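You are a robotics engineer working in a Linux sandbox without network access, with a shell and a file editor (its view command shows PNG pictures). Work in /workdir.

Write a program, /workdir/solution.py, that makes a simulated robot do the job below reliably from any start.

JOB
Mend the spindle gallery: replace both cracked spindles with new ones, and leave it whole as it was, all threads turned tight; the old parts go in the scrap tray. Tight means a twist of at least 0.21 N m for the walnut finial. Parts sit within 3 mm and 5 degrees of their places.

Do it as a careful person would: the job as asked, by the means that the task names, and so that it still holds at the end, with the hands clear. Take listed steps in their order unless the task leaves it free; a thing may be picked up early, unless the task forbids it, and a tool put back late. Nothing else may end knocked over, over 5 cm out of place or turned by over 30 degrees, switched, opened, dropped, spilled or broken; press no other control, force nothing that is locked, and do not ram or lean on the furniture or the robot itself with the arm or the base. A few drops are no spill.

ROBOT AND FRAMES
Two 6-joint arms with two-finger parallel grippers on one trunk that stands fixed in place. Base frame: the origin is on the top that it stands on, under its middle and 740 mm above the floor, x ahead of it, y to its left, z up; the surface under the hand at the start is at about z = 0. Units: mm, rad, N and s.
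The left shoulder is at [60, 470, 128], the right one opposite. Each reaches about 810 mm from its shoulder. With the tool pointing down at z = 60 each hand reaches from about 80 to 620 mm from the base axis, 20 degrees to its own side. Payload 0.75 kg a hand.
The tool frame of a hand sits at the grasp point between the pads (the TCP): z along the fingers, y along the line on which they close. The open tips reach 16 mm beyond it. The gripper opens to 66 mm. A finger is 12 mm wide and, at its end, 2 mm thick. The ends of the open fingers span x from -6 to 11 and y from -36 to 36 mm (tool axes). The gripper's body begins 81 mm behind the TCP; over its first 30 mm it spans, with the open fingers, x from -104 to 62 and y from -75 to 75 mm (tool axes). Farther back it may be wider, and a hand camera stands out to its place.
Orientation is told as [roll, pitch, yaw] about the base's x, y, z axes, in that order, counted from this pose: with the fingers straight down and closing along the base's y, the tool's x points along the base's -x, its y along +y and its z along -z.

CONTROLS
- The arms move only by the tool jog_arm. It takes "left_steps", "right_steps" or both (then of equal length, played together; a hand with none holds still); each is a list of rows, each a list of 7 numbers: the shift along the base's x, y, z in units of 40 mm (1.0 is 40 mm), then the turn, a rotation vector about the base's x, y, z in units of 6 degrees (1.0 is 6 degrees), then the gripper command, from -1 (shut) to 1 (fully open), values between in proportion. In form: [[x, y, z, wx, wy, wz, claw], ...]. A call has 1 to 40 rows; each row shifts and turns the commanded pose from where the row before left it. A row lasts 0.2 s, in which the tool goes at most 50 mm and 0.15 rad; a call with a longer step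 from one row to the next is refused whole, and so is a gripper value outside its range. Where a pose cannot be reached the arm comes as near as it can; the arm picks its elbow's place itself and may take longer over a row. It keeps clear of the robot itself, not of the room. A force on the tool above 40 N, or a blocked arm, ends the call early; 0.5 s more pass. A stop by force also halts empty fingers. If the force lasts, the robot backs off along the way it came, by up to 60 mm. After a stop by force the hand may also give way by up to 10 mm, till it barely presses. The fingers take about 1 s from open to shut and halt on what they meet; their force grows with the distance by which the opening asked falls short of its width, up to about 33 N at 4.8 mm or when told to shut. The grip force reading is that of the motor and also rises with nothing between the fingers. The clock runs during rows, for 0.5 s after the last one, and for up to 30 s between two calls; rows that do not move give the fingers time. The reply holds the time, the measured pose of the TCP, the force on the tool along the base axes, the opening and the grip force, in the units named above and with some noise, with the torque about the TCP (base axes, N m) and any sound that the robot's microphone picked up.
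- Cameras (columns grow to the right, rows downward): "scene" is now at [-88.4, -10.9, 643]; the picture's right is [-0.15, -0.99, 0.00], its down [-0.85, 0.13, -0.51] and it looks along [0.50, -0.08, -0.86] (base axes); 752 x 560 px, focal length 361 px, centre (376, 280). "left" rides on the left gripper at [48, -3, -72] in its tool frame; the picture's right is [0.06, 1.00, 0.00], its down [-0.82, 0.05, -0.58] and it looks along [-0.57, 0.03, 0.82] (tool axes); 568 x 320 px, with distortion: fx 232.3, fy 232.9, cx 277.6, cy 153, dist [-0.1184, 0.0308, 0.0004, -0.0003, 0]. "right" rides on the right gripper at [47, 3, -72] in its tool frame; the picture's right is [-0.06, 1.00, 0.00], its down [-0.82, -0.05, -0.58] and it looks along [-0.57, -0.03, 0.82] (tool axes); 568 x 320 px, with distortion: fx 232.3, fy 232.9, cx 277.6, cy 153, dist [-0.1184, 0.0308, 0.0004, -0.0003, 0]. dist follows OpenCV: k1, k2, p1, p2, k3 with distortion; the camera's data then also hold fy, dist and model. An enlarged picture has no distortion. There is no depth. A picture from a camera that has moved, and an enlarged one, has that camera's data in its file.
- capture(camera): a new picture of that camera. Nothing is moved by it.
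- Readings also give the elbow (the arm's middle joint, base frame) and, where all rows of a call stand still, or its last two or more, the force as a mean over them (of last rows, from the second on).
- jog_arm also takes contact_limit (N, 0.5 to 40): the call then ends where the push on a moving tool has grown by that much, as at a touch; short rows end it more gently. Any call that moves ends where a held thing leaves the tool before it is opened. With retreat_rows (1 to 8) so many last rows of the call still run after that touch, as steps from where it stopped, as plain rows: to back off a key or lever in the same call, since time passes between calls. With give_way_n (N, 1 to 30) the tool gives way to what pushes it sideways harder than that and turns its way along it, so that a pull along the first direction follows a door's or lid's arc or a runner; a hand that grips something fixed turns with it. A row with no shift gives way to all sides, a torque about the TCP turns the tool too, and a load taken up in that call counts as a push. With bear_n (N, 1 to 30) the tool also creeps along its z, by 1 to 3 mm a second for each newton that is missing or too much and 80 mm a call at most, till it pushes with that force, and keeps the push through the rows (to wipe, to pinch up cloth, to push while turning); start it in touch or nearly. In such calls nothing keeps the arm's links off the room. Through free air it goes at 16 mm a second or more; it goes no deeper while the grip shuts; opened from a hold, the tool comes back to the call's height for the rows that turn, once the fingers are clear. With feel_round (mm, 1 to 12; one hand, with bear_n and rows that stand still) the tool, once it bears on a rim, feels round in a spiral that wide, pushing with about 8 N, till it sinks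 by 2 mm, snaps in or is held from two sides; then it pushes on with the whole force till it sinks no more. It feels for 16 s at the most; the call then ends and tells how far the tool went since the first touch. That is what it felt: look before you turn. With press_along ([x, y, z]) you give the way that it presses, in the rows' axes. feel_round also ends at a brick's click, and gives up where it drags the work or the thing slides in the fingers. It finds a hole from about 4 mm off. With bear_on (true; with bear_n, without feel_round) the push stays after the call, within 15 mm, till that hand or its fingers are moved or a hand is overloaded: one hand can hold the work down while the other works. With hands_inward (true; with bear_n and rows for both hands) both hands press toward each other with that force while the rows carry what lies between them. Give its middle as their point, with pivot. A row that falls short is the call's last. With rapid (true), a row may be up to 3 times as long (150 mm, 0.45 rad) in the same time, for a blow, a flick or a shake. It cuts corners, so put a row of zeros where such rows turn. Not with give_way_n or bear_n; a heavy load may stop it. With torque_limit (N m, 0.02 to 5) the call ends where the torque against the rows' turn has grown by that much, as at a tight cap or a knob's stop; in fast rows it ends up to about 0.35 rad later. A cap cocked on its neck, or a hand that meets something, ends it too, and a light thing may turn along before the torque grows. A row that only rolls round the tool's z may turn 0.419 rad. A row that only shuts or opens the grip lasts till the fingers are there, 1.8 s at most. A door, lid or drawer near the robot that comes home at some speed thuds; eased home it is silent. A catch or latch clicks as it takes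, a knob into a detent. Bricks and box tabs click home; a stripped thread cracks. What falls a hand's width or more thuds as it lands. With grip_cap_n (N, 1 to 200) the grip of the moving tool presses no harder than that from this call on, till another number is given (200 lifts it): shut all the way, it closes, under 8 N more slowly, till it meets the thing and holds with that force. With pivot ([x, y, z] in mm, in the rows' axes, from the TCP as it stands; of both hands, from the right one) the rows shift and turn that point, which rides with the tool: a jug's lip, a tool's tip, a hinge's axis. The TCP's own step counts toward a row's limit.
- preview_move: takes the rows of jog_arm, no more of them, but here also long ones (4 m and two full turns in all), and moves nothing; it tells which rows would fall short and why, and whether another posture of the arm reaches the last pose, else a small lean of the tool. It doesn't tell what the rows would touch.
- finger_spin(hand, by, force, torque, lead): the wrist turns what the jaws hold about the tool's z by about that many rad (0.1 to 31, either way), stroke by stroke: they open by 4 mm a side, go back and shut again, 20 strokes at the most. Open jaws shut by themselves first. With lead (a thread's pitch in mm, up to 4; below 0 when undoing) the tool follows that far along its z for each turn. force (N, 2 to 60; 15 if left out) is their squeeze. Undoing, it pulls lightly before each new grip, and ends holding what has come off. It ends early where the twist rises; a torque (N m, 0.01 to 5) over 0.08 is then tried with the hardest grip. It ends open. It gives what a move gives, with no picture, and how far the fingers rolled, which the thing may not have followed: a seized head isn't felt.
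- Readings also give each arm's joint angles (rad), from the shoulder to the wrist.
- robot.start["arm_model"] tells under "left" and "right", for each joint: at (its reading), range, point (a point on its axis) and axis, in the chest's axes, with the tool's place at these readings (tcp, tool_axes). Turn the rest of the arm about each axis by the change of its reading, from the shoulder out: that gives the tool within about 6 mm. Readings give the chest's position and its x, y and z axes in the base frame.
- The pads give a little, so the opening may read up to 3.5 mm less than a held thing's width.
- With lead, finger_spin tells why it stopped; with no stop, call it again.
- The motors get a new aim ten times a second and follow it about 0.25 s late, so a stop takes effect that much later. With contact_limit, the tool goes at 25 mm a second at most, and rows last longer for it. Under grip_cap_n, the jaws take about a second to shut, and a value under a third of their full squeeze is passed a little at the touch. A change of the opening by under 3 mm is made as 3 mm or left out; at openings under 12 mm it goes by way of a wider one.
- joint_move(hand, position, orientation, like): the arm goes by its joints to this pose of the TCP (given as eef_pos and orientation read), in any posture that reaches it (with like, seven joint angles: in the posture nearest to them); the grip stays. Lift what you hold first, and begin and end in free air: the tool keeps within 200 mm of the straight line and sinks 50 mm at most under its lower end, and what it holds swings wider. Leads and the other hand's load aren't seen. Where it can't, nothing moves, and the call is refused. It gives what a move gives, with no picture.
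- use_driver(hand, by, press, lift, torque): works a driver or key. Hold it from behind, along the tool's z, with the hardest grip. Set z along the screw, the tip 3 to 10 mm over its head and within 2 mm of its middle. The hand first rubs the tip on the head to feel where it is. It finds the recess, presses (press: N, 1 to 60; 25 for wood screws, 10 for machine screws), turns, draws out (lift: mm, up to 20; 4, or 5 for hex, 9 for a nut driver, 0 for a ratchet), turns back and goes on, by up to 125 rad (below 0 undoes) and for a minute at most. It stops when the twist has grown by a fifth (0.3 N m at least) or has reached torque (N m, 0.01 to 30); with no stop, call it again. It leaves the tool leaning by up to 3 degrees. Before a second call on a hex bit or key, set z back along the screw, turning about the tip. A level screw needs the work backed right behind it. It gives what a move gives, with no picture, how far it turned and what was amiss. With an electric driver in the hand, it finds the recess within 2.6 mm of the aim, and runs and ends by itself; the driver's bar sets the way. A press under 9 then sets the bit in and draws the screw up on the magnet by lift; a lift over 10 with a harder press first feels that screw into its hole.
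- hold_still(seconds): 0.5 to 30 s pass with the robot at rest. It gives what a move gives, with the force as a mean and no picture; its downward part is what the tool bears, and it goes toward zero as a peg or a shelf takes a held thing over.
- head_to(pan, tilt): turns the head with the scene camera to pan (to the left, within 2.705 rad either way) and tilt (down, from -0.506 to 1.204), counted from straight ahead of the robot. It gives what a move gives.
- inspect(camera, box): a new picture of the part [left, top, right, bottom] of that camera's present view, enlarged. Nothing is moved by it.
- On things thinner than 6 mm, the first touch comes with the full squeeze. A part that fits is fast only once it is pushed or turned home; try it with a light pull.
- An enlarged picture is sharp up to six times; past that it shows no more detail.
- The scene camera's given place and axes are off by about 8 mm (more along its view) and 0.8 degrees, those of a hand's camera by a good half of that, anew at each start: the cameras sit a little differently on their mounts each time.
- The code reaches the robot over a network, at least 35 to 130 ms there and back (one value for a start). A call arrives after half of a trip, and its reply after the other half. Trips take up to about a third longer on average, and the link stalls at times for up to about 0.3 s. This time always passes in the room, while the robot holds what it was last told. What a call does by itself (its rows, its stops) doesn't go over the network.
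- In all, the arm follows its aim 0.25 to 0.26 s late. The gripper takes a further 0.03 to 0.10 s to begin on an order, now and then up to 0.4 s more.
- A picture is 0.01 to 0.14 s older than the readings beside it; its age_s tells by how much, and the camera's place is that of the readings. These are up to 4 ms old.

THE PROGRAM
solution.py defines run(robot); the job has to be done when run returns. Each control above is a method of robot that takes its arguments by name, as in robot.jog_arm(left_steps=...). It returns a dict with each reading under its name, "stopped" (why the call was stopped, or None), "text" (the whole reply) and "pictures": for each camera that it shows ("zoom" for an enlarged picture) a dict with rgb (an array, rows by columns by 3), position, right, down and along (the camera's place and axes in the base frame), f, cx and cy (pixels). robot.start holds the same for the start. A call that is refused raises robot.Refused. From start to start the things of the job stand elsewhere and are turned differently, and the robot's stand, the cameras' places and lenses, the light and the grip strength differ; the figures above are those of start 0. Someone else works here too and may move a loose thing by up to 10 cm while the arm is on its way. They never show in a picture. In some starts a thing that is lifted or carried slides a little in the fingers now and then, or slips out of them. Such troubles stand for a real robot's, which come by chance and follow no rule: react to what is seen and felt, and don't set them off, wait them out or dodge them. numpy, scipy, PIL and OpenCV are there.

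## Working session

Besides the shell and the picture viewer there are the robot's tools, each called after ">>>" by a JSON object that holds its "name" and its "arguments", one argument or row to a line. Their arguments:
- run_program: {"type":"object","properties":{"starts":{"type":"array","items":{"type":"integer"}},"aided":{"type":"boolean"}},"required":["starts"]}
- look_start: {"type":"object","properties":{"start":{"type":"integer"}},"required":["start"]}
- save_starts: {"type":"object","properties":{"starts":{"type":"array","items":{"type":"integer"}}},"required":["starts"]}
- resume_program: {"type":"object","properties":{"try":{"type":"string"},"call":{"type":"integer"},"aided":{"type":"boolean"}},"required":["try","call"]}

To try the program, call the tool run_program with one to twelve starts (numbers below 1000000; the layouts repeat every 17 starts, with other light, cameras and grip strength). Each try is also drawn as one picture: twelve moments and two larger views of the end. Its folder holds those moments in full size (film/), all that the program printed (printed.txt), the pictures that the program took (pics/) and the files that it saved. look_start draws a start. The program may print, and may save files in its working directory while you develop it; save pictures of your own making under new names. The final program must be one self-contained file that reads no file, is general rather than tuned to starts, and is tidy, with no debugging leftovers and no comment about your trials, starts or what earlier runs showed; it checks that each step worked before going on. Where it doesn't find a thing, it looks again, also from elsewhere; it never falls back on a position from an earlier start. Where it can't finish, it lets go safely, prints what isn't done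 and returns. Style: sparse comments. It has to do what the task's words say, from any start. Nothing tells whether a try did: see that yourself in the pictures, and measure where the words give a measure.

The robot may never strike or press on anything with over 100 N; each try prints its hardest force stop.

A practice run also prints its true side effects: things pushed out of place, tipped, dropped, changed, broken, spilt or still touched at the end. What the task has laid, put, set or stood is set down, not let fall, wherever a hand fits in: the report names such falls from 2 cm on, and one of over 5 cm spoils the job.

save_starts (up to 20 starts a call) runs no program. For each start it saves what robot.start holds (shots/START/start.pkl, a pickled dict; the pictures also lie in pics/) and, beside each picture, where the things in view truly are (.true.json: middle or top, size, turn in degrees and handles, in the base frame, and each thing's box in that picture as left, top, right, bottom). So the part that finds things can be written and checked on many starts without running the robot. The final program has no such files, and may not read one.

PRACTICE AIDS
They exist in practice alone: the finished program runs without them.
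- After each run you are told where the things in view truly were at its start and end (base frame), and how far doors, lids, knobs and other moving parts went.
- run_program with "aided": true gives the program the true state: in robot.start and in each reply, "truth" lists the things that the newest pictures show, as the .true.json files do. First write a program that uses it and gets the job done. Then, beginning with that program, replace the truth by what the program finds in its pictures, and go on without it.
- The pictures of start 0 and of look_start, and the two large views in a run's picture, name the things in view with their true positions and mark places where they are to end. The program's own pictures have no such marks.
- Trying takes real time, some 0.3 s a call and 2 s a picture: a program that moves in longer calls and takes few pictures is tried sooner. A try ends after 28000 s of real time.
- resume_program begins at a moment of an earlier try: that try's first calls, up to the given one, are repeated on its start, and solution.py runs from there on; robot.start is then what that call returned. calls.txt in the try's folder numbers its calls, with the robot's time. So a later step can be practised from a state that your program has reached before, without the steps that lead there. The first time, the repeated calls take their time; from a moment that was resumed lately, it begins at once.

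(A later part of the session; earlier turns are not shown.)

```bash
cd /workdir && cat src/c_arm.py src/e_hand.py
```

```text
# ---------------------------------------------------------------- arms

JOINTS = [0, 1, 3, 4, 5, 6]
OPEN_WIDTH, WRIST_REACH, INWARD_LIMIT, BACKWARD_LIMIT = 66.0, 594.0, 1.342, 0.4
STIFFNESS = np.array([100, 95, 250, 45, 45, 10.0])
JOINT_DOUBT = np.diag(np.array([1.0, 1.2, 1.5, 2.0, 2.0, 2.0]) * DEG) ** 2


class Hand(Node):
    """The true tool frame. Its parameters are the errors of the joint readings."""

    def __init__(self, arm):
        super().__init__(arm.side + " hand")
        self.arm, self.error = arm, np.zeros(6)

    def basis(self):
        return self.arm.forward(self.arm.q + self.error, True)[1]

    def nudge(self, d):
        self.error = self.error + d
        self.T = self.arm.forward(self.arm.q + self.error)


class Arm:
    """One arm. Its poses are true ones: the readings, plus joint errors that the cameras measure.

    Each joint trails its command by a sag, plus or minus a friction band according to the way it moves.
    """

    def __init__(self, robot, side, belief):
        self.robot, self.side, self.belief = robot, side, belief
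        start = robot.start
        model, chest = start["arm_model"][side], np.array(start["chest position"], float)
        self.q0, self.limits = np.array(model["at"])[JOINTS], np.array(model["range"])[JOINTS]
        self.limits[0, 1] = min(self.limits[0, 1], INWARD_LIMIT)
        self.points, self.axes = np.array(model["point"])[JOINTS] + chest, unit(np.array(model["axis"])[JOINTS])
        self.tool0 = pose(model["tcp"] + chest, Rotation.from_matrix(np.array(model["tool_axes"]).T).as_matrix())
        self.shoulder, self.spin = self.points[1], np.sign(self.axes[5] @ self.tool0[:3, 2])
        self.bias, self.friction = np.zeros(6), np.ones(6)
        self.doubt = np.tile(np.diag([0.005, 0.2]) ** 2, (6, 1, 1))
        self.claw, self.load = 1.0, 0.0
        self.hand, self.q = Hand(self), self.q0
        belief.loosen(self.hand, JOINT_DOUBT)
        self.take(start)
        self.command, self.adrift = self.aim(self.q), True
        self.lens = inv(self.read) @ camera_pose(start["pictures"][side])
        self.camera = Node(side + " camera", self.lens.copy(), parent=self.hand)
        belief.loosen(self.camera, spread(5, 0.45, 0.45))

    @property
    def error(self):
        return self.hand.error

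    @property
    def twist(self):
        """The wrist's angle about the tool's z."""
        return self.spin * self.q[5]

    def forward(self, q, jacobian=False, links=6):
        T, axes, points = np.eye(4), [], []
        for a, p, d in zip(self.axes[:links], self.points, q - self.q0):
            axes.append(T[:3, :3] @ a)
            points.append(apply(T, p))
            R = turn(a * d)
            T = T @ pose(p - R @ p, R)
        T = T @ self.tool0 if links == 6 else T
        if jacobian:
            return T, np.vstack([np.cross(axes, T[:3, 3] - points).T, np.transpose(axes)])
        return T

    def seed(self, T):
        """Joint angles near this pose, with the elbow up and the wrist unflipped."""
        d = T[:3, 3] - 200 * T[:3, 2] - self.shoulder
        azimuth = np.arctan2(d[1], d[0])
        x, _, z = T[:3, 2] @ turn(UP * azimuth)
        q = np.array([azimuth * self.axes[0, 2], 0.3, 1.2, 0, np.arctan2(-z, x), 0])
        F = self.forward(q, True)
        q[5] = F[1][3:, 5] @ rotvec(T[:3, :3] @ F[0][:3, :3].T)
        return q

    def inverse(self, T, q=None):
        q = self.seed(T) if q is None else q
        for _ in range(40):
            F, J = self.forward(q, True)
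            e = np.r_[T[:3, 3] - F[:3, 3], 200 * rotvec(T[:3, :3] @ F[:3, :3].T)]
            if np.abs(e).max() < 0.005:
                break
            J[3:] *= 200
            d = np.linalg.solve(J.T @ J + 4 * np.eye(6), J.T @ e)
            q = q + d * min(1, 0.4 / np.abs(d).max())
        return q

    def stretch(self, T):
        return np.linalg.norm(T[:3, 3] - 200 * T[:3, 2] - self.shoulder)

    def solve(self, T):
        """The joint readings for this pose, or None if it is out of reach."""
        if self.stretch(T) > WRIST_REACH:
            return None
        q = self.inverse(T)
        if np.linalg.norm(self.forward(q)[:3, 3] - T[:3, 3]) > 1:
            return None
        q = q - self.error
        q[5] = wrap(q[5])
        return q if self.margin(q) > 0.015 else None

    def spare(self, T):
        """By about how many mm a pose is within reach."""
        q = self.solve(T)
        return 0.0 if q is None else min(2 * (WRIST_REACH - self.stretch(T)), 400 * (self.margin(q) - 0.015))

    def margin(self, q):
        """How far the nearest joint is from a limit or from an awkward posture."""
        return min((q - self.limits[:, 0]).min(), (self.limits[:, 1] - q).min(), q[1] + 0.95, q[2] - 0.15, q[4] - 0.15)

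    def azimuth(self, p):
        return np.arctan2(p[1] - self.shoulder[1], p[0] - self.shoulder[0])

    def parts(self, q=None, width=None):
        """Point clouds of the hand's parts, the forearm and the upper arm."""
        q = (self.q if q is None else q) + self.error
        T = self.forward(q)
        elbow = self.forward(q, links=2)
        ends = [apply(T, [0, 0, -200]), apply(elbow, self.points[2]), self.shoulder + 0.0]
        ends[2] = 0.4 * ends[1] + 0.6 * ends[2]
        ball = 45 * np.vstack([np.eye(3), -np.eye(3)])
        links = [(np.linspace(a, b, 7)[:, None] + ball).reshape(-1, 3) for a, b in zip(ends, ends[1:])]
        return [apply(T, P) for P in hand_parts(round(self.width if width is None else width))] + links

    def take(self, reply):
        s = self.side
        R = Rotation.from_euler("xyz", reply[s + "_orientation"]).as_matrix() @ np.diag([-1.0, 1, -1])
        self.read = pose(reply[s + "_eef_pos"], R)
        q = self.inverse(self.read, np.array(reply[s + "_joint angles"])[JOINTS])
        moved = np.abs(q - self.q)
        self.belief.loosen(self.hand, np.diag(0.003 ** 2 * (moved + moved[1:3].sum()) + 0.0005 ** 2))
        self.q, self.width = q, reply[s + "_width"]
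        self.force = np.array(reply.get(s + "_mean force", reply[s + "_force"]))
        self.torque = np.array(reply[s + "_torque"])
        self.hand.T = self.forward(self.q + self.error)

    def lag(self, q):
        """Each joint's sag under gravity and its friction band, in rad, and the Jacobian."""
        T, J = self.forward(q, True)
        hand = np.cross(J[3:].T, 200 * T[:3, 2])[:, 2] / 100
        wrist = J[2] / 100 - hand
        camera = np.cross(J[3:].T, T[:3, 0])[:, 2]
        sag = [0, 5.4, 1.5, 0, 0, 0] * wrist + [0, 1.8, 0.3, 3, 1.8, 0] * hand + [0, 2.5, -2, -2, -2, 0] * camera
        band = np.array([1.7, 5.8 + 3.0 * abs(wrist[1] + 0.35 * hand[1]), 4.3, 1.8, 4.5, 1.2])
        return sag * 1e-3, band * 1e-3, J

    def aim(self, q, way=0.0, push=(0, 0, 0)):
        """The command under which the joints, moving that way, read q while the hand pushes with that force."""
        sag, band, J = self.lag(q)
        give = J[:3].T @ (push + UP * self.load) / 1000 / STIFFNESS
        return self.forward(q + sag + way * band * self.friction + self.bias + give)

    def anchor(self):
        """Make the command exactly known again, in free air."""
        if self.adrift:
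            self.command = self.aim(self.q)
            angles = Rotation.from_matrix(self.command[:3, :3] @ np.diag([-1.0, 1, -1])).as_euler("xyz")
            try:
                self.take(self.robot.joint_move(hand=self.side, position=self.command[:3, 3].tolist(),
                                                orientation=angles.tolist(), like=np.insert(self.q, 2, 0).tolist()))
                self.adrift = False
            except self.robot.Refused:
                pass

    def rows_to(self, T):
        d, w = T[:3, 3] - self.command[:3, 3], rotvec(T[:3, :3] @ self.command[:3, :3].T)
        n = int(max(1, np.ceil(np.linalg.norm(d) / 48), np.ceil(np.linalg.norm(w) / 0.145)))
        self.command = T
        return [[*(d / n / 40), *(w / n / (6 * DEG)), self.claw]] * n

    def still(self, count):
        return [[0] * 6 + [self.claw]] * count

    def jog(self, rows, **options):
        """Gives the reason for a stop, or None."""
        for i in range(0, len(rows), 40):
            reply = self.robot.jog_arm(**{self.side + "_steps": rows[i:i + 40]}, **options)
            self.take(reply)
            stopped = reply["stopped"] or ("out of reach" if "out of reach" in reply["text"] else None)
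            if stopped:
                self.command, self.adrift = self.aim(self.q), True
            if self.load and self.claw == -1 and self.width < 3:
                raise Trouble(f"the {self.side} hand has lost its load")
            if stopped:
                break
        return stopped

    def play(self, path, push=(0, 0, 0), learn=True, **options):
        """Run through these joint readings, leading each joint by its friction; then let the friction go slack."""
        rows, last, way, before = [], self.q, np.zeros(6), self.q
        for q in path:
            going = (np.sign(q - last) == way) | (np.abs(q - last) > 0.0012)
            way, last = np.where(going, np.sign(q - last), way), np.where(going, q, last)
            rows += self.rows_to(self.aim(last, way, push))
        rows += self.still(3)
        rows += self.rows_to(self.aim(last, 0.0, push))
        stopped = self.jog(rows + self.still(1), **options)
        self.doubt += np.diag([0.0007, 0.01]) ** 2 + np.diag([0.003, 0.02]) ** 2 * np.abs(self.q - before).sum()
        if learn and not stopped:
            self.learn(last, way)
        return stopped

    def learn(self, q, way):
        """Correct each joint's offset and friction by how far it ended from q, moving that way."""
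        band = self.lag(q)[1]
        for j in np.flatnonzero(way):
            h = np.array([1.0, way[j] * band[j]])
            gain = self.doubt[j] @ h / (h @ self.doubt[j] @ h + 0.002 ** 2)
            bias, friction = np.array([self.bias[j], self.friction[j]]) + gain * (q[j] - self.q[j])
            self.bias[j], self.friction[j] = np.clip(bias, -0.03, 0.03), np.clip(friction, 0.4, 2.0)
            self.doubt[j] -= np.outer(gain, h @ self.doubt[j])

    def line(self, A, B, q, step, last_step):
        """Joint readings along a straight line, slowing down at its end."""
        d = B[:3, 3] - A[:3, 3]
        w = rotvec(B[:3, :3] @ A[:3, :3].T)
        length = max(np.linalg.norm(d), 300 * np.linalg.norm(w), 1e-6)
        left, size = [0.0], min(step, last_step)
        while left[-1] + 1.3 * size < length:
            left.append(left[-1] + size)
            size = min(step, size * 1.7)
        path = []
        for s in 1 - np.array(left[::-1]) / length:
            q = self.inverse(pose(A[:3, 3] + s * d, turn(s * w) @ A[:3, :3]), q + self.error) - self.error
            path.append(q)
        return path

    def move(self, *goals, step=12.0, **options):
        path, A = [self.q], self.hand.T
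        for B in goals:
            path += self.line(A, B, path[-1], step, 2.0 if B is goals[-1] else step / 2)
            A = B
        return self.play(path[1:], **options)

    def swing(self, *goals, **options):
        """Through these joint readings on straight lines in joint space."""
        path = [self.q]
        for q in goals:
            a = path[-1]
            n = max(1, int(np.ceil((np.abs(q - a) / [0.07, 0.07, 0.1, 0.11, 0.11, 0.12]).max())))
            s = np.arange(1, n + 1) / n if q is not goals[-1] else np.r_[np.arange(1, n) / n, 1 - 0.45 / n, 1 - 0.15 / n, 1]
            path += [a + k * (q - a) for k in s]
        return self.play(path[1:], **options)

    def home(self, T, tolerance=0.7, step=6.0):
        """Go to T, and correct by the readings till the hand is that near."""
        for _ in range(6):
            miss = self.hand.at - T[:3, 3]
            if np.hypot(*miss[:2]) < tolerance and abs(miss[2]) < 1.5 * tolerance + 0.3 and \
                    np.linalg.norm(rotvec(self.hand.T[:3, :3] @ T[:3, :3].T)) < 0.008 * tolerance + 0.002:
                break
            stopped = self.move(T, step=step)
            if stopped:
                raise Trouble(f"the {self.side} hand was stopped: {stopped}")

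    def touch_down(self, depth):
        """Sink in short steps till something bears the hand. Tells whether that was within this depth."""
        start = self.hand.T
        while start[2, 3] - self.hand.at[2] < depth:
            z = self.hand.at[2]
            if self.move(shifted(start, UP * (z - start[2, 3] - 4)), step=1.5, learn=False) or z - self.hand.at[2] < 0.9:
                return True
        return False

    def press(self, force):
        """Bear down with this force where the hand stands, through the joints' own softness."""
        goal, start = self.aim(self.q, 0.0, -UP * force), self.command
        d, w = goal[:3, 3] - start[:3, 3], rotvec(goal[:3, :3] @ start[:3, :3].T)
        rows = [self.rows_to(pose(start[:3, 3] + k * d, turn(k * w) @ start[:3, :3]))[0] for k in np.arange(1, 6) / 5]
        return self.jog(rows + self.still(1))

    def roll(self, angle, step=0.14, **options):
        """Turn about the tool's z."""
        n = int(np.ceil(abs(angle) / step))
        z = self.command[:3, 2]
        self.command = self.command @ pose(yaw=angle)
        return self.jog([[0, 0, 0, *(z * angle / n / (6 * DEG)), self.claw]] * n + self.still(2), **options)

    def grip(self, width, **options):
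        """Ask for this opening; 0 shuts."""
        self.claw = float(np.clip(2 * width / OPEN_WIDTH - 1, -1, 1))
        self.jog(self.still(2), **options)
        return self.width


# ---------------------------------------------------------------- handling

WEIGHT = {"finial": 0.15, "handrail": 1.2, "spindle": 0.15, "gallery": 4.6}
OPENING = {"finial": 55, "handrail": 55, "spindle": 36}
PAD_MIDDLE, LOWEST_LEAN = 2.5, 36 * DEG


def grasp_at(p, yaw, lean=0.0, short=0.0):
    """The tool pose with the middle of the pads at p, or so much short of it."""
    return tool_pose(p, yaw, lean) @ pose([-PAD_MIDDLE, 0, -short])


def upright_at(in_hand, p, yaw):
    """The tool pose, with this yaw, that holds a round part upright at p."""
    back = inv(in_hand)
    return pose(p, yaw=yaw - tool_yaw(back)) @ back


def laid(part, in_hand):
    """The pose, over the origin, in which a part held that way is put down; and that in which it then rests."""
    tool = inv(in_hand)
    axis, lean = unit(np.cross(tool[:3, 2], -UP)), lean_of(tool)
    rest = np.pi / 2 * ((lean + 34 * DEG) // (np.pi / 2))
    down = np.clip(rest, lean - LOWEST_LEAN, lean + LOWEST_LEAN)
    return [on_bench(part, pose(R=turn(axis * angle))) for angle in (down, rest)]


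class Handler(Finder):
    """Taking, passing on and putting down."""

    def settle(self, arm, thing, goal, tolerance):
        """Correct the hand till the camera sees it at the pose that goal() gives."""
        for _ in range(3):
            self.find(arm, thing)
            miss = arm.hand.at - goal()[:3, 3]
            arm.home(goal(), tolerance)
            print("   miss", miss, arm.hand.at - goal()[:3, 3])  #D
            if np.linalg.norm(miss) < 3 * tolerance:
                break

    def reach_for(self, arm, thing, grasp, width, tolerance=1.0):
        """Come along the fingers, which keeps a thing in the camera's view; the last stretch straight down if it stands."""
        def start(height):
            return shifted(grasp(), -height * grasp()[:3, 2] * [1, 1, 0] * (height > 50 or thing in self.strays))

        self.park(self.other(arm))
        arm.grip(width)
        self.travel(arm, self.above(arm, start(100), 100))
        self.find(arm, thing)
        arm.home(self.above(arm, start(41), 41), 2.0, 12.0)
        self.find(arm, thing)
        arm.move(shifted(start(25), UP * 25), grasp(), step=5.0)
        self.settle(arm, thing, grasp, tolerance)

    def shut_on(self, arm, thing, size):
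        width = arm.grip(0)
        if not size - 5 < width < size + 2:
            arm.grip(size + 18)
            raise Trouble(f"the fingers closed to {width:.0f} mm at the {thing.name}")

    def take(self, arm, part, G, size):
        """Pick up a part; G is the tool's pose in the part's frame, size the part's width there."""
        self.reach_for(arm, part, lambda: part.world @ G, OPENING[part.name], 0.7)
        self.shut_on(arm, part, size)
        self.own(arm, part)
        self.lift(arm, 135 if part.name == "spindle" else 42)

    def own(self, arm, part):
        """From now on the part rides in this hand; a spindle counts its held end as its top."""
        root = part.chain()[-1]
        if root in self.placed:
            self.belief.loosen(root, flat(1, 0.5))
        part.attach(arm.hand)
        if part.name == "spindle" and inv(part.T)[2, 3] < 40:
            part.T = part.T @ rolled(part, np.pi)
        self.forget(part)
        self.badly_held = self.misfit = None
        self.belief.reset(part, in_fingers(part, 1.0, 1.5, 0.7 * (part is self.rail)))
        arm.load = WEIGHT[part.name]

    def let_go(self, arm, part, width, parent, T):
        arm.press(0)
        arm.grip(width)
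        self.disown(arm, part, parent, T)

    def disown(self, arm, part, parent, T):
        part.parent, part.T, arm.load = parent, T, 0.0
        self.belief.fix(part)
        if parent is None:
            self.placed = self.placed + [part]
        self.belief.loosen(part.chain()[-1], flat(1.5, 0.7 * (part is not self.finial or parent is not None)))

    # ------------------------------------------------------------ from hand to hand

    def meetings(self, giver, part, grasps):
        """Poses at which one hand can hold a part out to the other, each with the grasp that this one takes."""
        taker, mine = self.other(giver), inv(part.T)
        toward = unit(taker.shoulder - giver.shoulder)
        hand = apply(mine, np.vstack(hand_parts(round(giver.width))))
        ways = []
        for rank, G, size in grasps:
            apart = unit(mine[:3, 2] - G[:3, 2])
            if apart @ mine[:3, 2] > 0.5 and cdist(hand, apply(G, np.vstack(hand_parts(60)))).min() > 14:
                side = unit(np.cross(apart, mine[:3, 2] + 0.01 * mine[:3, 0]))
                R = np.array([toward, -UP, np.cross(UP, toward)]).T @ np.array([apart, np.cross(side, apart), side])
                for angle in turns(0, 20):
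                    M = pose(R=turn(toward * angle) @ R) @ pose(-(mine[:3, 3] + G[:3, 3]) / 2)
                    tools = np.array([M @ mine, M @ G])
                    if tools[:, 2, 2].max() < 0.1:
                        ways.append((rank + (tools[:, 2, 2] + 0.3 * tools[:, 2, 0]).sum() / 2, M, G, size))
        for _, M, G, size in sorted(ways, key=lambda way: way[0])[:150]:
            for z, x, y in grid((240, 290, 400, 500), (250, 200, 320), (-40, 20, -100)):
                T = shifted(M, (x, y, z))
                q = taker.solve(T @ G)
                if q is not None and abs(q[5]) < 2.8 and all(taker.spare(T @ G @ pose(-UP * d)) > 16 for d in (0, 80)):
                    yield T @ mine, G, size

    def hand_over(self, giver, part, grasps):
        taker = self.other(giver)
        self.park(taker)
        T, G, size = self.choose(giver, self.meetings(giver, part, grasps), lambda T, *_: T, giver.width, (), 0, 30)
        print("   meet", T[:3, 3], T[:3, 2], (T @ part.T @ G)[:3, 2], G[:3, 3], G[:3, 2])  #D

        def grasp(short=0.0):
            return part.world @ G @ pose(-UP * short)

        self.travel(giver, T)
        self.check_hold(giver, part, 2, 3)
        taker.grip(60)
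        self.travel(taker, grasp(80))
        self.look(taker, part)
        taker.move(grasp(30))
        self.look(taker, part)
        taker.move(grasp(), step=5)
        self.settle(taker, part, grasp, 1.5)
        self.shut_on(taker, part, size)
        giver.load = 0.0
        self.own(taker, part)
        giver.grip(giver.width + 28)
        giver.move(giver.hand.T @ pose(-UP * 45), step=6)
        self.park(giver)

    # ------------------------------------------------------------ onto the bench

    def free_spots(self, arms, part, reserved):
        """Places for a part on bare bench top within reach of these arms, the best first."""
        things = [t for t in self.placed if t is not part] + list(reserved)
        low, tall = room_map(things, 3), room_map(things, 78)
        long = part is self.rail
        foot = grid(np.linspace(-150, 150, 21), (-16, 16), [0.0]) if long else np.zeros((0, 3))
        foot = np.vstack([foot, grid((-20, 20), (-40, 0, 40), [0.0])])
        body = grid(np.linspace(-95, 95, 5), np.linspace(-75, 75, 5), [0.0])
        centres = grid(np.arange(70, 520, 10.0), np.arange(-400, 400, 10.0), [0.0])
        out = (centres[:, None] - [arm.shoulder for arm in arms])[..., :2]
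        reach = np.linalg.norm(out, axis=2)
        ok = ((reach > 260) & (reach < 410 + 100 * len(arms)) & (out[..., 0] > reach * np.cos(INWARD_LIMIT - 0.08))).all(1)
        centres, stretch = centres[ok], np.maximum(reach[ok] - 510, 0).sum(1)
        found = []
        for yaw in np.arange(0, 180, 10 if long else 30) * DEG:
            P, Q = (centres[:, None] + apply(pose(yaw=yaw), points) for points in (foot, body))
            room = np.minimum(on_map(low, P).min(1), on_map(tall, Q).min(1) + 5)
            uv = self.plain.project(np.hstack([P, Q]))
            bare = (self.plain.read(self.bare, uv) / 255 * self.plain.sees(uv)).mean(1)
            cost = 0.3 * np.linalg.norm(centres - self.base.at, axis=1) + stretch - 6 * np.minimum(room, 45) - 600 * bare
            found += [(c, p, yaw) for c, p, r, g in zip(cost, centres, room, bare) if r > 14 and g > 0.6]
        return [pose(p, yaw=yaw) for _, p, yaw in sorted(found, key=lambda f: f[0])[:400]]

    def spot_for(self, arm, part, in_hand, user, reserved=()):
        """Where an arm can lay down a part that it holds that way, for the user arm to take up later."""
        down, rest = laid(part, in_hand)
        spots = [spot @ pose(yaw=k * np.pi) for spot in self.free_spots({arm, user}, part, reserved) for k in (0, 1)]
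        if part is self.finial and tilt_of(rest) > 1:  # its top toward the arm, so that the next grasp can stand it up
            spots = [spot for spot in spots if (spot @ rest)[:3, 2] @ heading(user.azimuth(spot[:3, 3])) < -0.6]
        return self.choose(arm, [(spot,) for spot in spots], lambda spot: spot @ down @ inv(in_hand), 55, [part], 25, 15)[0]

    def put_aside(self, arm, part, user, reserved=()):
        self.park(self.other(arm))
        spot = self.spot_for(arm, part, part.T, user, reserved)
        print("   spot", spot[:3, 3], yaw_of(spot) / DEG)  #D
        self.travel(arm, self.above(arm, spot @ laid(part, part.T)[0] @ inv(part.T), 40))
        self.belief.loosen(part, in_fingers(part, 2, 2))
        self.find(arm, part)
        down, rest = laid(part, part.T)
        arm.home(shifted(spot @ down @ inv(part.T), UP * 18), 1.5)
        touched = arm.touch_down(35)
        print("   down", part.at)  #D
        if not touched or apply(part.world, surface(part))[:, 2].min() > 14:
            raise Trouble(f"the {part.name} does not come down on the bench")
        spot = part.world @ inv(down)
        self.let_go(arm, part, 54, None, pose(spot[:3, 3] * [1, 1, 0], yaw=yaw_of(spot)) @ rest)
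        self.belief.loosen(arm.hand, np.diag([0, 0.006, 0.006, 0, 0, 0]) ** 2)
        self.lift(arm, 45)
        if arm is user and tilt_of(down) < 3 * DEG:
            return self.find(arm, part)
        self.strays = self.strays + [part]
        if not self.examine(part):
            raise Trouble(f"the {part.name} has not stayed where it was put")
```

```bash
cd /workdir && cat src/b_vision.py
```

```text
# ---------------------------------------------------------------- pictures

class Node:
    """A frame that may ride on another one and may carry shapes."""

    def __init__(self, name, T=None, shapes=(), parent=None, colour="oak"):
        self.name, self.shapes, self.parent, self.colour = name, list(shapes), parent, colour
        self.T = np.eye(4) if T is None else T

    @property
    def world(self):
        return self.T if self.parent is None else self.parent.world @ self.T

    @property
    def at(self):
        return self.world[:3, 3].copy()

    def chain(self):
        return [self] + (self.parent.chain() if self.parent else [])

    def attach(self, parent, world=None):
        world = self.world if world is None else world
        self.parent, self.T = parent, world if parent is None else inv(parent.world) @ world

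    def basis(self):
        """The small motion, in base axes, that each of the node's six parameters makes."""
        return np.eye(6) if self.parent is None else np.kron(np.eye(2), self.parent.world[:3, :3])

    def nudge(self, d):
        self.T = pose(self.T[:3, 3] + d[:3], turn(d[3:]) @ self.T[:3, :3])

    def distance(self, P):
        local = apply(inv(self.world), P)
        return np.min([shape.distance(local) for shape in self.shapes], axis=0)


def spread(shift, tilt=0.0, yaw=0.0, height=None):
    """Covariance of a node's pose: mm and degrees."""
    s = np.array([shift, shift, shift if height is None else height, tilt * DEG, tilt * DEG, yaw * DEG])
    return np.diag(s ** 2)


def flat(shift, yaw=0.0):
    return spread(shift, 0, yaw, 0)


def hinged(cov, offset):
    """This covariance for a node whose origin lies that far from the point it turns about."""
    lever = np.eye(6)
    lever[:3, 3:] = np.cross(np.eye(3), offset).T
    return lever @ cov @ lever.T


def in_fingers(part, shift, tilt, twist=0.0):
    """Covariance of a held part that may shift, and turn about the grasp point."""
    return hinged(np.diag(np.r_[shift, 0.5, shift, np.array([0.3 + 0.2 * tilt, tilt, twist]) * DEG] ** 2), part.T[:3, 3])


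class Belief:
    """The joint covariance of all nodes whose pose is uncertain."""

    def __init__(self):
        self.nodes, self.cov = [], np.zeros((0, 0))

    def block(self, node):
        i = 6 * self.nodes.index(node)
        return slice(i, i + 6)

    def loosen(self, node, cov):
        if node not in self.nodes:
            self.nodes, self.cov = self.nodes + [node], np.pad(self.cov, (0, 6))
        self.cov[self.block(node), self.block(node)] += cov

    def fix(self, node):
        if node in self.nodes:
            self.cov = np.delete(np.delete(self.cov, self.block(node), 0), self.block(node), 1)
            self.nodes = [n for n in self.nodes if n is not node]

    def reset(self, node, cov):
        self.fix(node)
        self.loosen(node, cov)

    def save(self):
        return self.nodes, self.cov.copy(), [dict(vars(n)) for n in self.nodes]

    def restore(self, saved):
        self.nodes, self.cov = saved[0], saved[1].copy()
        for node, state in zip(self.nodes, saved[2]):
            vars(node).update(state)
            node.nudge(np.zeros(6))


def camera_pose(pic):
    axes = np.array([pic["right"], pic["down"], pic["along"]]).T
    return pose(pic["position"], Rotation.from_matrix(axes).as_matrix())


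class View:
    """A picture, with the node of the camera that took it."""

    def __init__(self, pic, camera):
        self.camera, self.rgb = camera, np.asarray(pic["rgb"])
        self.f = np.array([pic["f"], pic.get("fy", pic["f"])])
        self.c = np.array([pic["cx"], pic["cy"]]) - 0.5
        self.dist = np.array(pic.get("dist", np.zeros(5)), float)
        self.size = np.array(self.rgb.shape[1::-1])
        self.smooth = cv2.GaussianBlur(self.rgb.astype(np.float32), (0, 0), 0.7)
        r, g, b = cv2.split(self.smooth)
        self.grey = (r + g + b) / 3
        self.planes = np.dstack([self.grey, 1.2 * (r - b), 1.5 * (r - g)])
        self.blind = np.zeros(self.grey.shape, bool)
        self._relief = {}

    def pixel(self, Q):
        """Pixels of points given in the camera's axes."""
        xy = Q[..., :2] / np.maximum(Q[..., 2:], 1.0)
        if self.dist.any():
            k1, k2, p1, p2, k3 = self.dist
            x, y = xy[..., 0], xy[..., 1]
            r2 = np.minimum(x * x + y * y, 4.0)
            k = 1 + r2 * (k1 + r2 * (k2 + r2 * k3))
            xy = np.stack([x * k + 2 * p1 * x * y + p2 * (r2 + 2 * x * x),
                           y * k + p1 * (r2 + 2 * y * y) + 2 * p2 * x * y], -1)
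        return xy * self.f + self.c

    def project(self, P):
        return self.pixel(apply(inv(self.camera.world), P))

    def on_plane(self, uv, z):
        K = np.array([[self.f[0], 0, self.c[0]], [0, self.f[1], self.c[1]], [0, 0, 1]])
        xy = cv2.undistortPoints(np.array(uv, float).reshape(-1, 1, 2), K, self.dist)[:, 0]
        C = self.camera.world
        d = np.c_[xy, np.ones(len(xy))] @ C[:3, :3].T
        return C[:3, 3] + d * ((z - C[2, 3]) / d[:, 2:])

    def sees(self, uv, margin=2):
        ok = ((uv >= margin) & (uv <= self.size - 1 - margin)).all(-1)
        u, v = np.moveaxis(np.clip(uv, 0, self.size - 1).round().astype(int), -1, 0)
        return ok & ~self.blind[v, u]

    def cover(self, polygon, margin=3):
        """Mark a polygon of pixels as hidden by the robot."""
        mask = np.zeros(self.blind.shape, np.uint8)
        cv2.fillPoly(mask, [np.clip(polygon, -2e4, 2e4).round().astype(np.int32)], 1)
        self.blind |= cv2.dilate(mask, np.ones((2 * margin + 1,) * 2, np.uint8)) > 0

    def cover_hull(self, P):
        Q = apply(inv(self.camera.world), P)
        if (Q[:, 2] > 30).sum() > 2:
            self.cover(cv2.convexHull(self.pixel(Q[Q[:, 2] > 30]).astype(np.float32))[:, 0])

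    def without(self, things):
        """The same view, blind to the edges of these things."""
        outline, mask = Outline(self, things, spacing=2.0), np.zeros(self.blind.shape, np.uint8)
        for u, v in self.project(outline.placed(outline.P)).round().astype(int):
            cv2.circle(mask, (int(u), int(v)), 2, 1, -1)
        view = copy.copy(self)
        view.blind, view._relief = self.blind | (mask > 0), {}
        return view

    @staticmethod
    def read(img, uv):
        line = uv.reshape(-1, 2).astype(np.float32)
        maps = np.pad(line, ((0, -len(line) % 512 or 512), (0, 0))).reshape(-1, 512, 2)
        out = cv2.remap(img, maps, None, cv2.INTER_LINEAR, borderMode=cv2.BORDER_REPLICATE)
        return out.reshape(-1, *img.shape[2:])[:len(line)].reshape(uv.shape[:-1] + img.shape[2:])

    def tint(self, name):
        """How well each pixel has a colour, 0 to 1, judged against the grey bench top."""
        uv = self.project(grid(np.arange(80, 480, 10.0), np.arange(-380, 380, 10.0), [0.0]))
        top = self.read(self.smooth, uv[self.sees(uv)]) + 4
        top = top[(np.ptp(top, axis=1) < 0.3 * top.max(1, initial=0)) & (top.min(1, initial=255) > 50)]
        r, g, b = cv2.split(np.log((self.smooth + 4) / (np.median(top, 0) if len(top) > 20 else 130)).astype(np.float32))
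        red = ramp(r - 2 * g + b, 0.3, 0.5)
        wood = ramp(np.maximum(r - b, 1.8 * (g - b)), 0.18, 0.35) * (1 - red) * ramp(r, -1.6, -1.2)
        glare, plain = ramp(self.smooth[..., :2].min(2), 243, 251), (1 - wood) * (1 - red)
        return {"red": red, "oak": np.maximum(wood, 0.6 * glare), "walnut": wood * ramp(r - 2 * g + b, -0.06, 0.03),
                "weathered": (ramp(r - b, 0.06, 0.14) - ramp(r - b, 0.42, 0.56)) * (1 - red),
                "pale": ramp(g, -0.3, 0.15) * plain, "grey": ramp(g, -0.9, -0.6) * plain}[name]

    def changed(self, earlier):
        """Which pixels differ from those of an earlier view from the same place, whatever the exposure."""
        d = cv2.GaussianBlur(np.log((self.smooth + 10) / (earlier.smooth + 10)), (0, 0), 1.0)
        d = np.abs(d - np.median(d[self.grey > 50], 0)).max(2)
        return cv2.dilate(((d > 0.1) | earlier.blind).astype(np.float32), np.ones((3, 3)))

    def relief(self, blur):
        """Edge strength, 0 to 1, for eight edge directions, spread over blur pixels."""
        if blur not in self._relief:
            scale = 1 / (cv2.GaussianBlur(self.grey, (0, 0), 2) + 25)[..., None]
            gx, gy = (cv2.Sobel(self.planes, cv2.CV_32F, *o, scale=0.125) * scale for o in ((1, 0), (0, 1)))
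            xx, xy, yy = (gx * gx).sum(2), (gx * gy).sum(2), (gy * gy).sum(2)
            size, angle = np.sqrt(xx + yy), 0.5 * np.arctan2(2 * xy, xx - yy)
            size = size ** 2 / (size ** 2 + 0.08 ** 2) * ~self.blind
            disc = cv2.getStructuringElement(cv2.MORPH_ELLIPSE, (2 * int(blur / 2) + 1,) * 2)
            self._relief[blur] = np.array([
                cv2.GaussianBlur(cv2.dilate((size * np.cos(angle - k * np.pi / 8) ** 12).astype(np.float32), disc),
                                 (0, 0), 0.6 * blur) for k in range(8)])
        return self._relief[blur]


def hidden(P, eye, things):
    out = np.zeros(len(P), bool)
    for thing in things:
        back = inv(thing.world)
        local, e = apply(back, P), apply(back, eye)
        for shape in thing.shapes:
            out |= shape.hides(local, e)
    return out


class Outline:
    """The visible edge points of some things in one view."""

    def __init__(self, view, things, blockers=(), spacing=5.0):
        self.view, self.things = view, things
        eye = view.camera.at
        parts = [(np.zeros((0, 3)),) * 3 + (np.zeros(0, int),)]
        for k, thing in enumerate(things):
            e = apply(inv(thing.world), eye)
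            for shape in thing.shapes:
                step = np.clip(spacing * np.linalg.norm(e - shape.c) / view.f[0], 1.0, 12)
                parts += [(P, D, N, np.full(len(P), k)) for P, D, N in shape.edges(e, step)]
        self.P, self.D, self.N, self.owner = (np.concatenate(a) for a in zip(*parts))
        W = self.placed(self.P)
        self.keep(view.sees(view.project(W)) & (apply(inv(view.camera.world), W)[:, 2] > 20))
        self.keep(~hidden(self.placed(self.P), eye, list(things) + [b for b in blockers if b not in things]))
        uv = view.project(self.placed(self.P))
        along = view.project(self.placed(self.P + 0.1 * self.D)) - uv
        self.normal = unit(along)[:, ::-1] * [1, -1]
        out = ((view.project(self.placed(self.P + 0.1 * self.N)) - uv) * self.normal).sum(1)
        self.normal[out < 0] *= -1

    def keep(self, mask):
        self.P, self.D, self.N, self.owner = self.P[mask], self.D[mask], self.N[mask], self.owner[mask]

    def placed(self, P):
        W = np.zeros_like(P)
        for k, thing in enumerate(self.things):
            W[self.owner == k] = apply(thing.world, P[self.owner == k])
        return W

    def jacobian(self, free):
        """Change of each point's pixel place with the six small motions of each free node."""
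        W = self.placed(self.P)
        uv = self.view.project(W)
        G = np.stack([(self.view.project(W + 0.01 * e) - uv) / 0.01 for e in np.eye(3)], -1)
        J = np.zeros((len(W), 2, 6 * len(free)))
        for i, node in enumerate(free):
            sign = np.array([node in t.chain() for t in self.things], float)[self.owner]
            sign = sign - (node in self.view.camera.chain())
            if sign.any():
                motion = np.concatenate([G, np.cross((W - node.at)[:, None], G)], 2)
                J[..., 6 * i:6 * i + 6] = motion @ node.basis() * sign[:, None, None]
        return uv, J

    def search(self, uv, reach):
        """Offset along the normal to the likeliest edge, and how clear that edge is."""
        if not len(uv):
            return np.zeros(0), np.zeros(0)
        s = np.arange(-np.ceil(2 * reach + 3), np.ceil(2 * reach + 3) + 0.1, 0.5)
        line = uv[:, None] + s[:, None] * self.normal[:, None]
        side = self.normal[:, None, ::-1] * [1, -1]
        prof = sum(View.read(self.view.planes, line + k * side) for k in (-1.5, 0, 1.5)) / 3
        level = cv2.blur(np.ascontiguousarray(prof[..., 0]), (13, 1))[:, 1:-1] + 25
        raw = np.linalg.norm(prof[:, 2:] - prof[:, :-2], axis=2)
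        g = raw / level * self.view.sees(line[:, 1:-1], 1)
        peak = (raw[:, 1:-1] > raw[:, :-2]) & (raw[:, 1:-1] >= raw[:, 2:])
        clear = g[:, 1:-1] ** 2 / (g[:, 1:-1] ** 2 + 0.06 ** 2) * peak
        k = (clear * np.exp(-0.5 * (s[2:-2] / (reach + 0.5)) ** 2)).argmax(1)
        n = np.arange(len(uv))
        a, b, c = raw[n, k], raw[n, k + 1], raw[n, k + 2]
        return s[k + 2] + 0.25 * np.clip((a - c) / np.minimum(a - 2 * b + c, -1e-6), -1, 1), clear[n, k]


class Fit:
    """Updates the belief so that the things' edges lie on the pictures' edges."""

    def __init__(self, belief, views, things, blockers=()):
        self.views, self.things, self.blockers, self.free = views, things, blockers, belief.nodes
        scale = np.sqrt(np.diag(belief.cov)) + 1e-9
        w, v = np.linalg.eigh(belief.cov / np.outer(scale, scale))
        self.root = scale[:, None] * (v * np.sqrt(np.maximum(w, 0)))[:, w > 1e-9]
        self.z, self.width = np.zeros(self.root.shape[1]), 0.0
        self.seek()
        belief.cov = self.root @ np.linalg.inv(self.refine()) @ self.root.T
        self.surprise = float(np.linalg.norm(self.z))  #D

    def outlines(self, spacing):
        return [Outline(v, self.things, self.blockers, spacing) for v in self.views]

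    def step(self, dz):
        self.z = self.z + dz
        for node, d in zip(self.free, (self.root @ dz).reshape(-1, 6)):
            node.nudge(d)

    def seek(self):
        """Random search over those few directions of the belief that move the edges most."""
        axes = None
        for _ in range(7):
            lines = [(o,) + o.jacobian(self.free) for o in self.outlines(9.0) if len(o.P)]
            if not lines:
                return
            if axes is None:
                A = np.concatenate([J.reshape(-1, J.shape[2]) for _, _, J in lines]) @ self.root
                w, v = np.linalg.eigh(A.T @ A / len(A))
                axes = v[:, w >= min(0.1, w[-1])]
                cov = 1.2 * np.eye(axes.shape[1])
            Z = RANDOM.multivariate_normal(np.zeros(len(cov)), cov, 700, method="eigh")
            score, count, widest = 0.0, 0, 0.0
            for o, uv, J in lines:
                moves = np.einsum("pij,sj->spi", J @ (self.root @ axes), Z, optimize=True)
                width = np.sqrt(np.quantile(((moves * o.normal).sum(2) ** 2).mean(0), 0.65))
                widest = max(widest, width)
                maps = o.view.relief(2 ** int(np.clip(np.log2(0.4 * width + 1e-6) + 0.5, 0, 4)))
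                k = np.round(np.arctan2(o.normal[:, 1], o.normal[:, 0]) * 8 / np.pi).astype(int) % 8
                q = uv + moves
                u, v = np.moveaxis(np.clip(q, 0, o.view.size - 1).round().astype(int), -1, 0)
                score, count = score + np.where(o.view.sees(q), maps[k, v, u], 0.15).sum(1), count + len(uv)
            self.width = max(self.width, widest)
            if widest < 1.5:
                return
            best = Z[np.argsort(0.002 * ((Z + self.z @ axes) ** 2).sum(1) - score / count)[:35]]
            self.step(axes @ best[:12].mean(0))
            cov = 0.85 * np.atleast_2d(np.cov(best.T)) + 0.1 * cov

    def refine(self):
        for reach in (4.0, 2.5, 1.5, 1.0):
            lines = self.outlines(5.0)
            for _ in range(2):
                rows = []
                for o in lines:
                    uv, J = o.jacobian(self.free)
                    rows.append(((J * o.normal[..., None]).sum(1) @ self.root, *o.search(uv, reach), o.owner, o.D))
                A, r, clear, self.owner, self.tangents = (np.concatenate(a) for a in zip(*rows))
                dz = 0 * self.z
                for _ in range(4):
                    w = clear / (1 + ((r - A @ dz) / (0.6 * reach)) ** 2) ** 2 / 1.5 ** 2
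                    H = (A.T * w) @ A + np.eye(len(dz))
                    dz = np.linalg.solve(H, (A.T * w) @ r - self.z)
                self.step(dz)
        per_mm = np.concatenate([o.view.f[0] / np.linalg.norm(o.placed(o.P) - o.view.camera.at, axis=1) for o in lines])
        self.hits = (np.abs(r - A @ dz) < np.maximum(1.2, 0.55 * per_mm)) & (clear > 0.2)
        return H

    def support(self, *things):
        """Number of the things' edge points that were found, and their share of those expected."""
        mine = np.isin(self.owner, [self.things.index(t) for t in things or self.things])
        return int(self.hits[mine].sum()), float(self.hits[mine].sum() / max(1, mine.sum()))

    def agrees(self, *things, least=0.5):
        """Whether the pictures show as much of these things as they should: in all, and of the edges that run each way."""
        mine = np.isin(self.owner, [self.things.index(t) for t in things])
        hits, ways = self.hits[mine], np.abs(self.tangents[mine]).argmax(1)
        return hits.sum() + 5 >= least * len(hits) and all(
            hits[ways == k].sum() + 2 >= (least - 0.15) * (ways == k).sum() for k in range(3))


def sweep(view, patch, tint, places, count=6):
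    """The likeliest poses for a tinted four-cornered patch. Each place is a yaw, with centres and their slopes."""
    patch, grey, maps = np.array(patch, float), view.tint("grey"), view.relief(4)
    ring = (patch + 30 * np.sign(patch)) * [1, 1, 0]
    ring = np.linspace(ring, np.roll(ring, 1, 0), 4, endpoint=False).reshape(-1, 3)
    a, b = grid(np.linspace(0.1, 0.9, 5), np.linspace(0.2, 0.8, 3)).T
    inner = patch[0] + np.outer(a, patch[1] - patch[0]) + np.outer(b, patch[3] - patch[0])
    broad, found = cv2.blur(tint, (7, 7)), []

    def pixels(P):
        return view.project(c[:, None] + apply(pose(yaw=yaw), P) + slope[:, None, None] * P[:, :1] * UP)

    for yaw, c, slope in places:
        uv = view.project(c + UP * patch[:, 2].mean())
        keep = view.sees(uv) & (view.read(broad, uv) > 0.25)
        c, slope = c[keep], slope[keep]
        inside = view.read(tint, pixels(inner)).mean(1)
        c, slope, inside = c[inside > 0.45], slope[inside > 0.45], inside[inside > 0.45]
        corners = pixels(patch)
        side = np.roll(corners, -1, 1) - corners
        q = corners[:, :, None] + side[:, :, None] * np.linspace(0.08, 0.92, 7)[:, None]
        k = np.round(np.arctan2(side[..., 0], -side[..., 1]) * 8 / np.pi).astype(int)[..., None] % 8
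        u, v = np.moveaxis(np.clip(q, 0, view.size - 1).round().astype(int), -1, 0)
        edges = np.where(view.sees(q), maps[k, v, u], 0.25).mean(2)
        bare = view.read(grey, pixels(ring)).mean(1) + c[:, 2] / 30
        score = np.sqrt(inside) * (edges + 0.1).prod(1) ** 0.25 * (1 + ramp(bare, 0.2, 0.6))
        found += [(score[i], c[i], yaw, slope[i]) for i in np.argsort(-score)[:12]]
    best, top = [], max([f[0] for f in found], default=0)
    for score, c, yaw, slope in sorted(found, key=lambda f: -f[0]):
        if score > 0.7 * top and all(np.linalg.norm(c - T[:3, 3]) > 20 or abs(wrap(yaw - yaw_of(T))) > 0.3 for T in best):
            best.append(pose(c, turn(UP * yaw) @ turn([0, -np.arctan(slope), 0])))
    return best[:count]


# ---------------------------------------------------------------- maps of the bench top

CELL, CORNER = 4.0, np.array([-100.0, -600.0])


def height_map(things):
    heights = np.zeros((300, 200), np.float32)
    bodies = [apply(t.world, shape.points()) for t in things for shape in t.shapes if not isinstance(shape, Mark)]
    for P in sorted(bodies, key=lambda P: P[:, 2].max()):
        cells = ((P[:, :2] - CORNER) / CELL).round().astype(np.int32)
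        cv2.fillConvexPoly(heights, cv2.convexHull(cells), P[:, 2].max())
    return heights


def room_map(things, level):
    """The distance to the nearest thing that stands higher than this level."""
    return CELL * cv2.distanceTransform((height_map(things) < level).astype(np.uint8), cv2.DIST_L2, 5)


def on_map(values, P):
    return View.read(values, (P[..., :2] - CORNER) / CELL)


def resting(heights, centres, yaw, length):
    """Where, and at what slope, a rod comes to rest over each of these centres."""
    along, slopes = np.linspace(-0.47, 0.47, 19) * length, np.array(sorted(np.arange(-6, 7) / 10, key=abs))
    ground = on_map(heights, centres[:, None] + np.outer(along, heading(yaw)))
    z = np.array([(ground - slope * along).max(1) for slope in slopes])
    return centres + np.outer(z.min(0), UP), slopes[z.argmin(0)]
```

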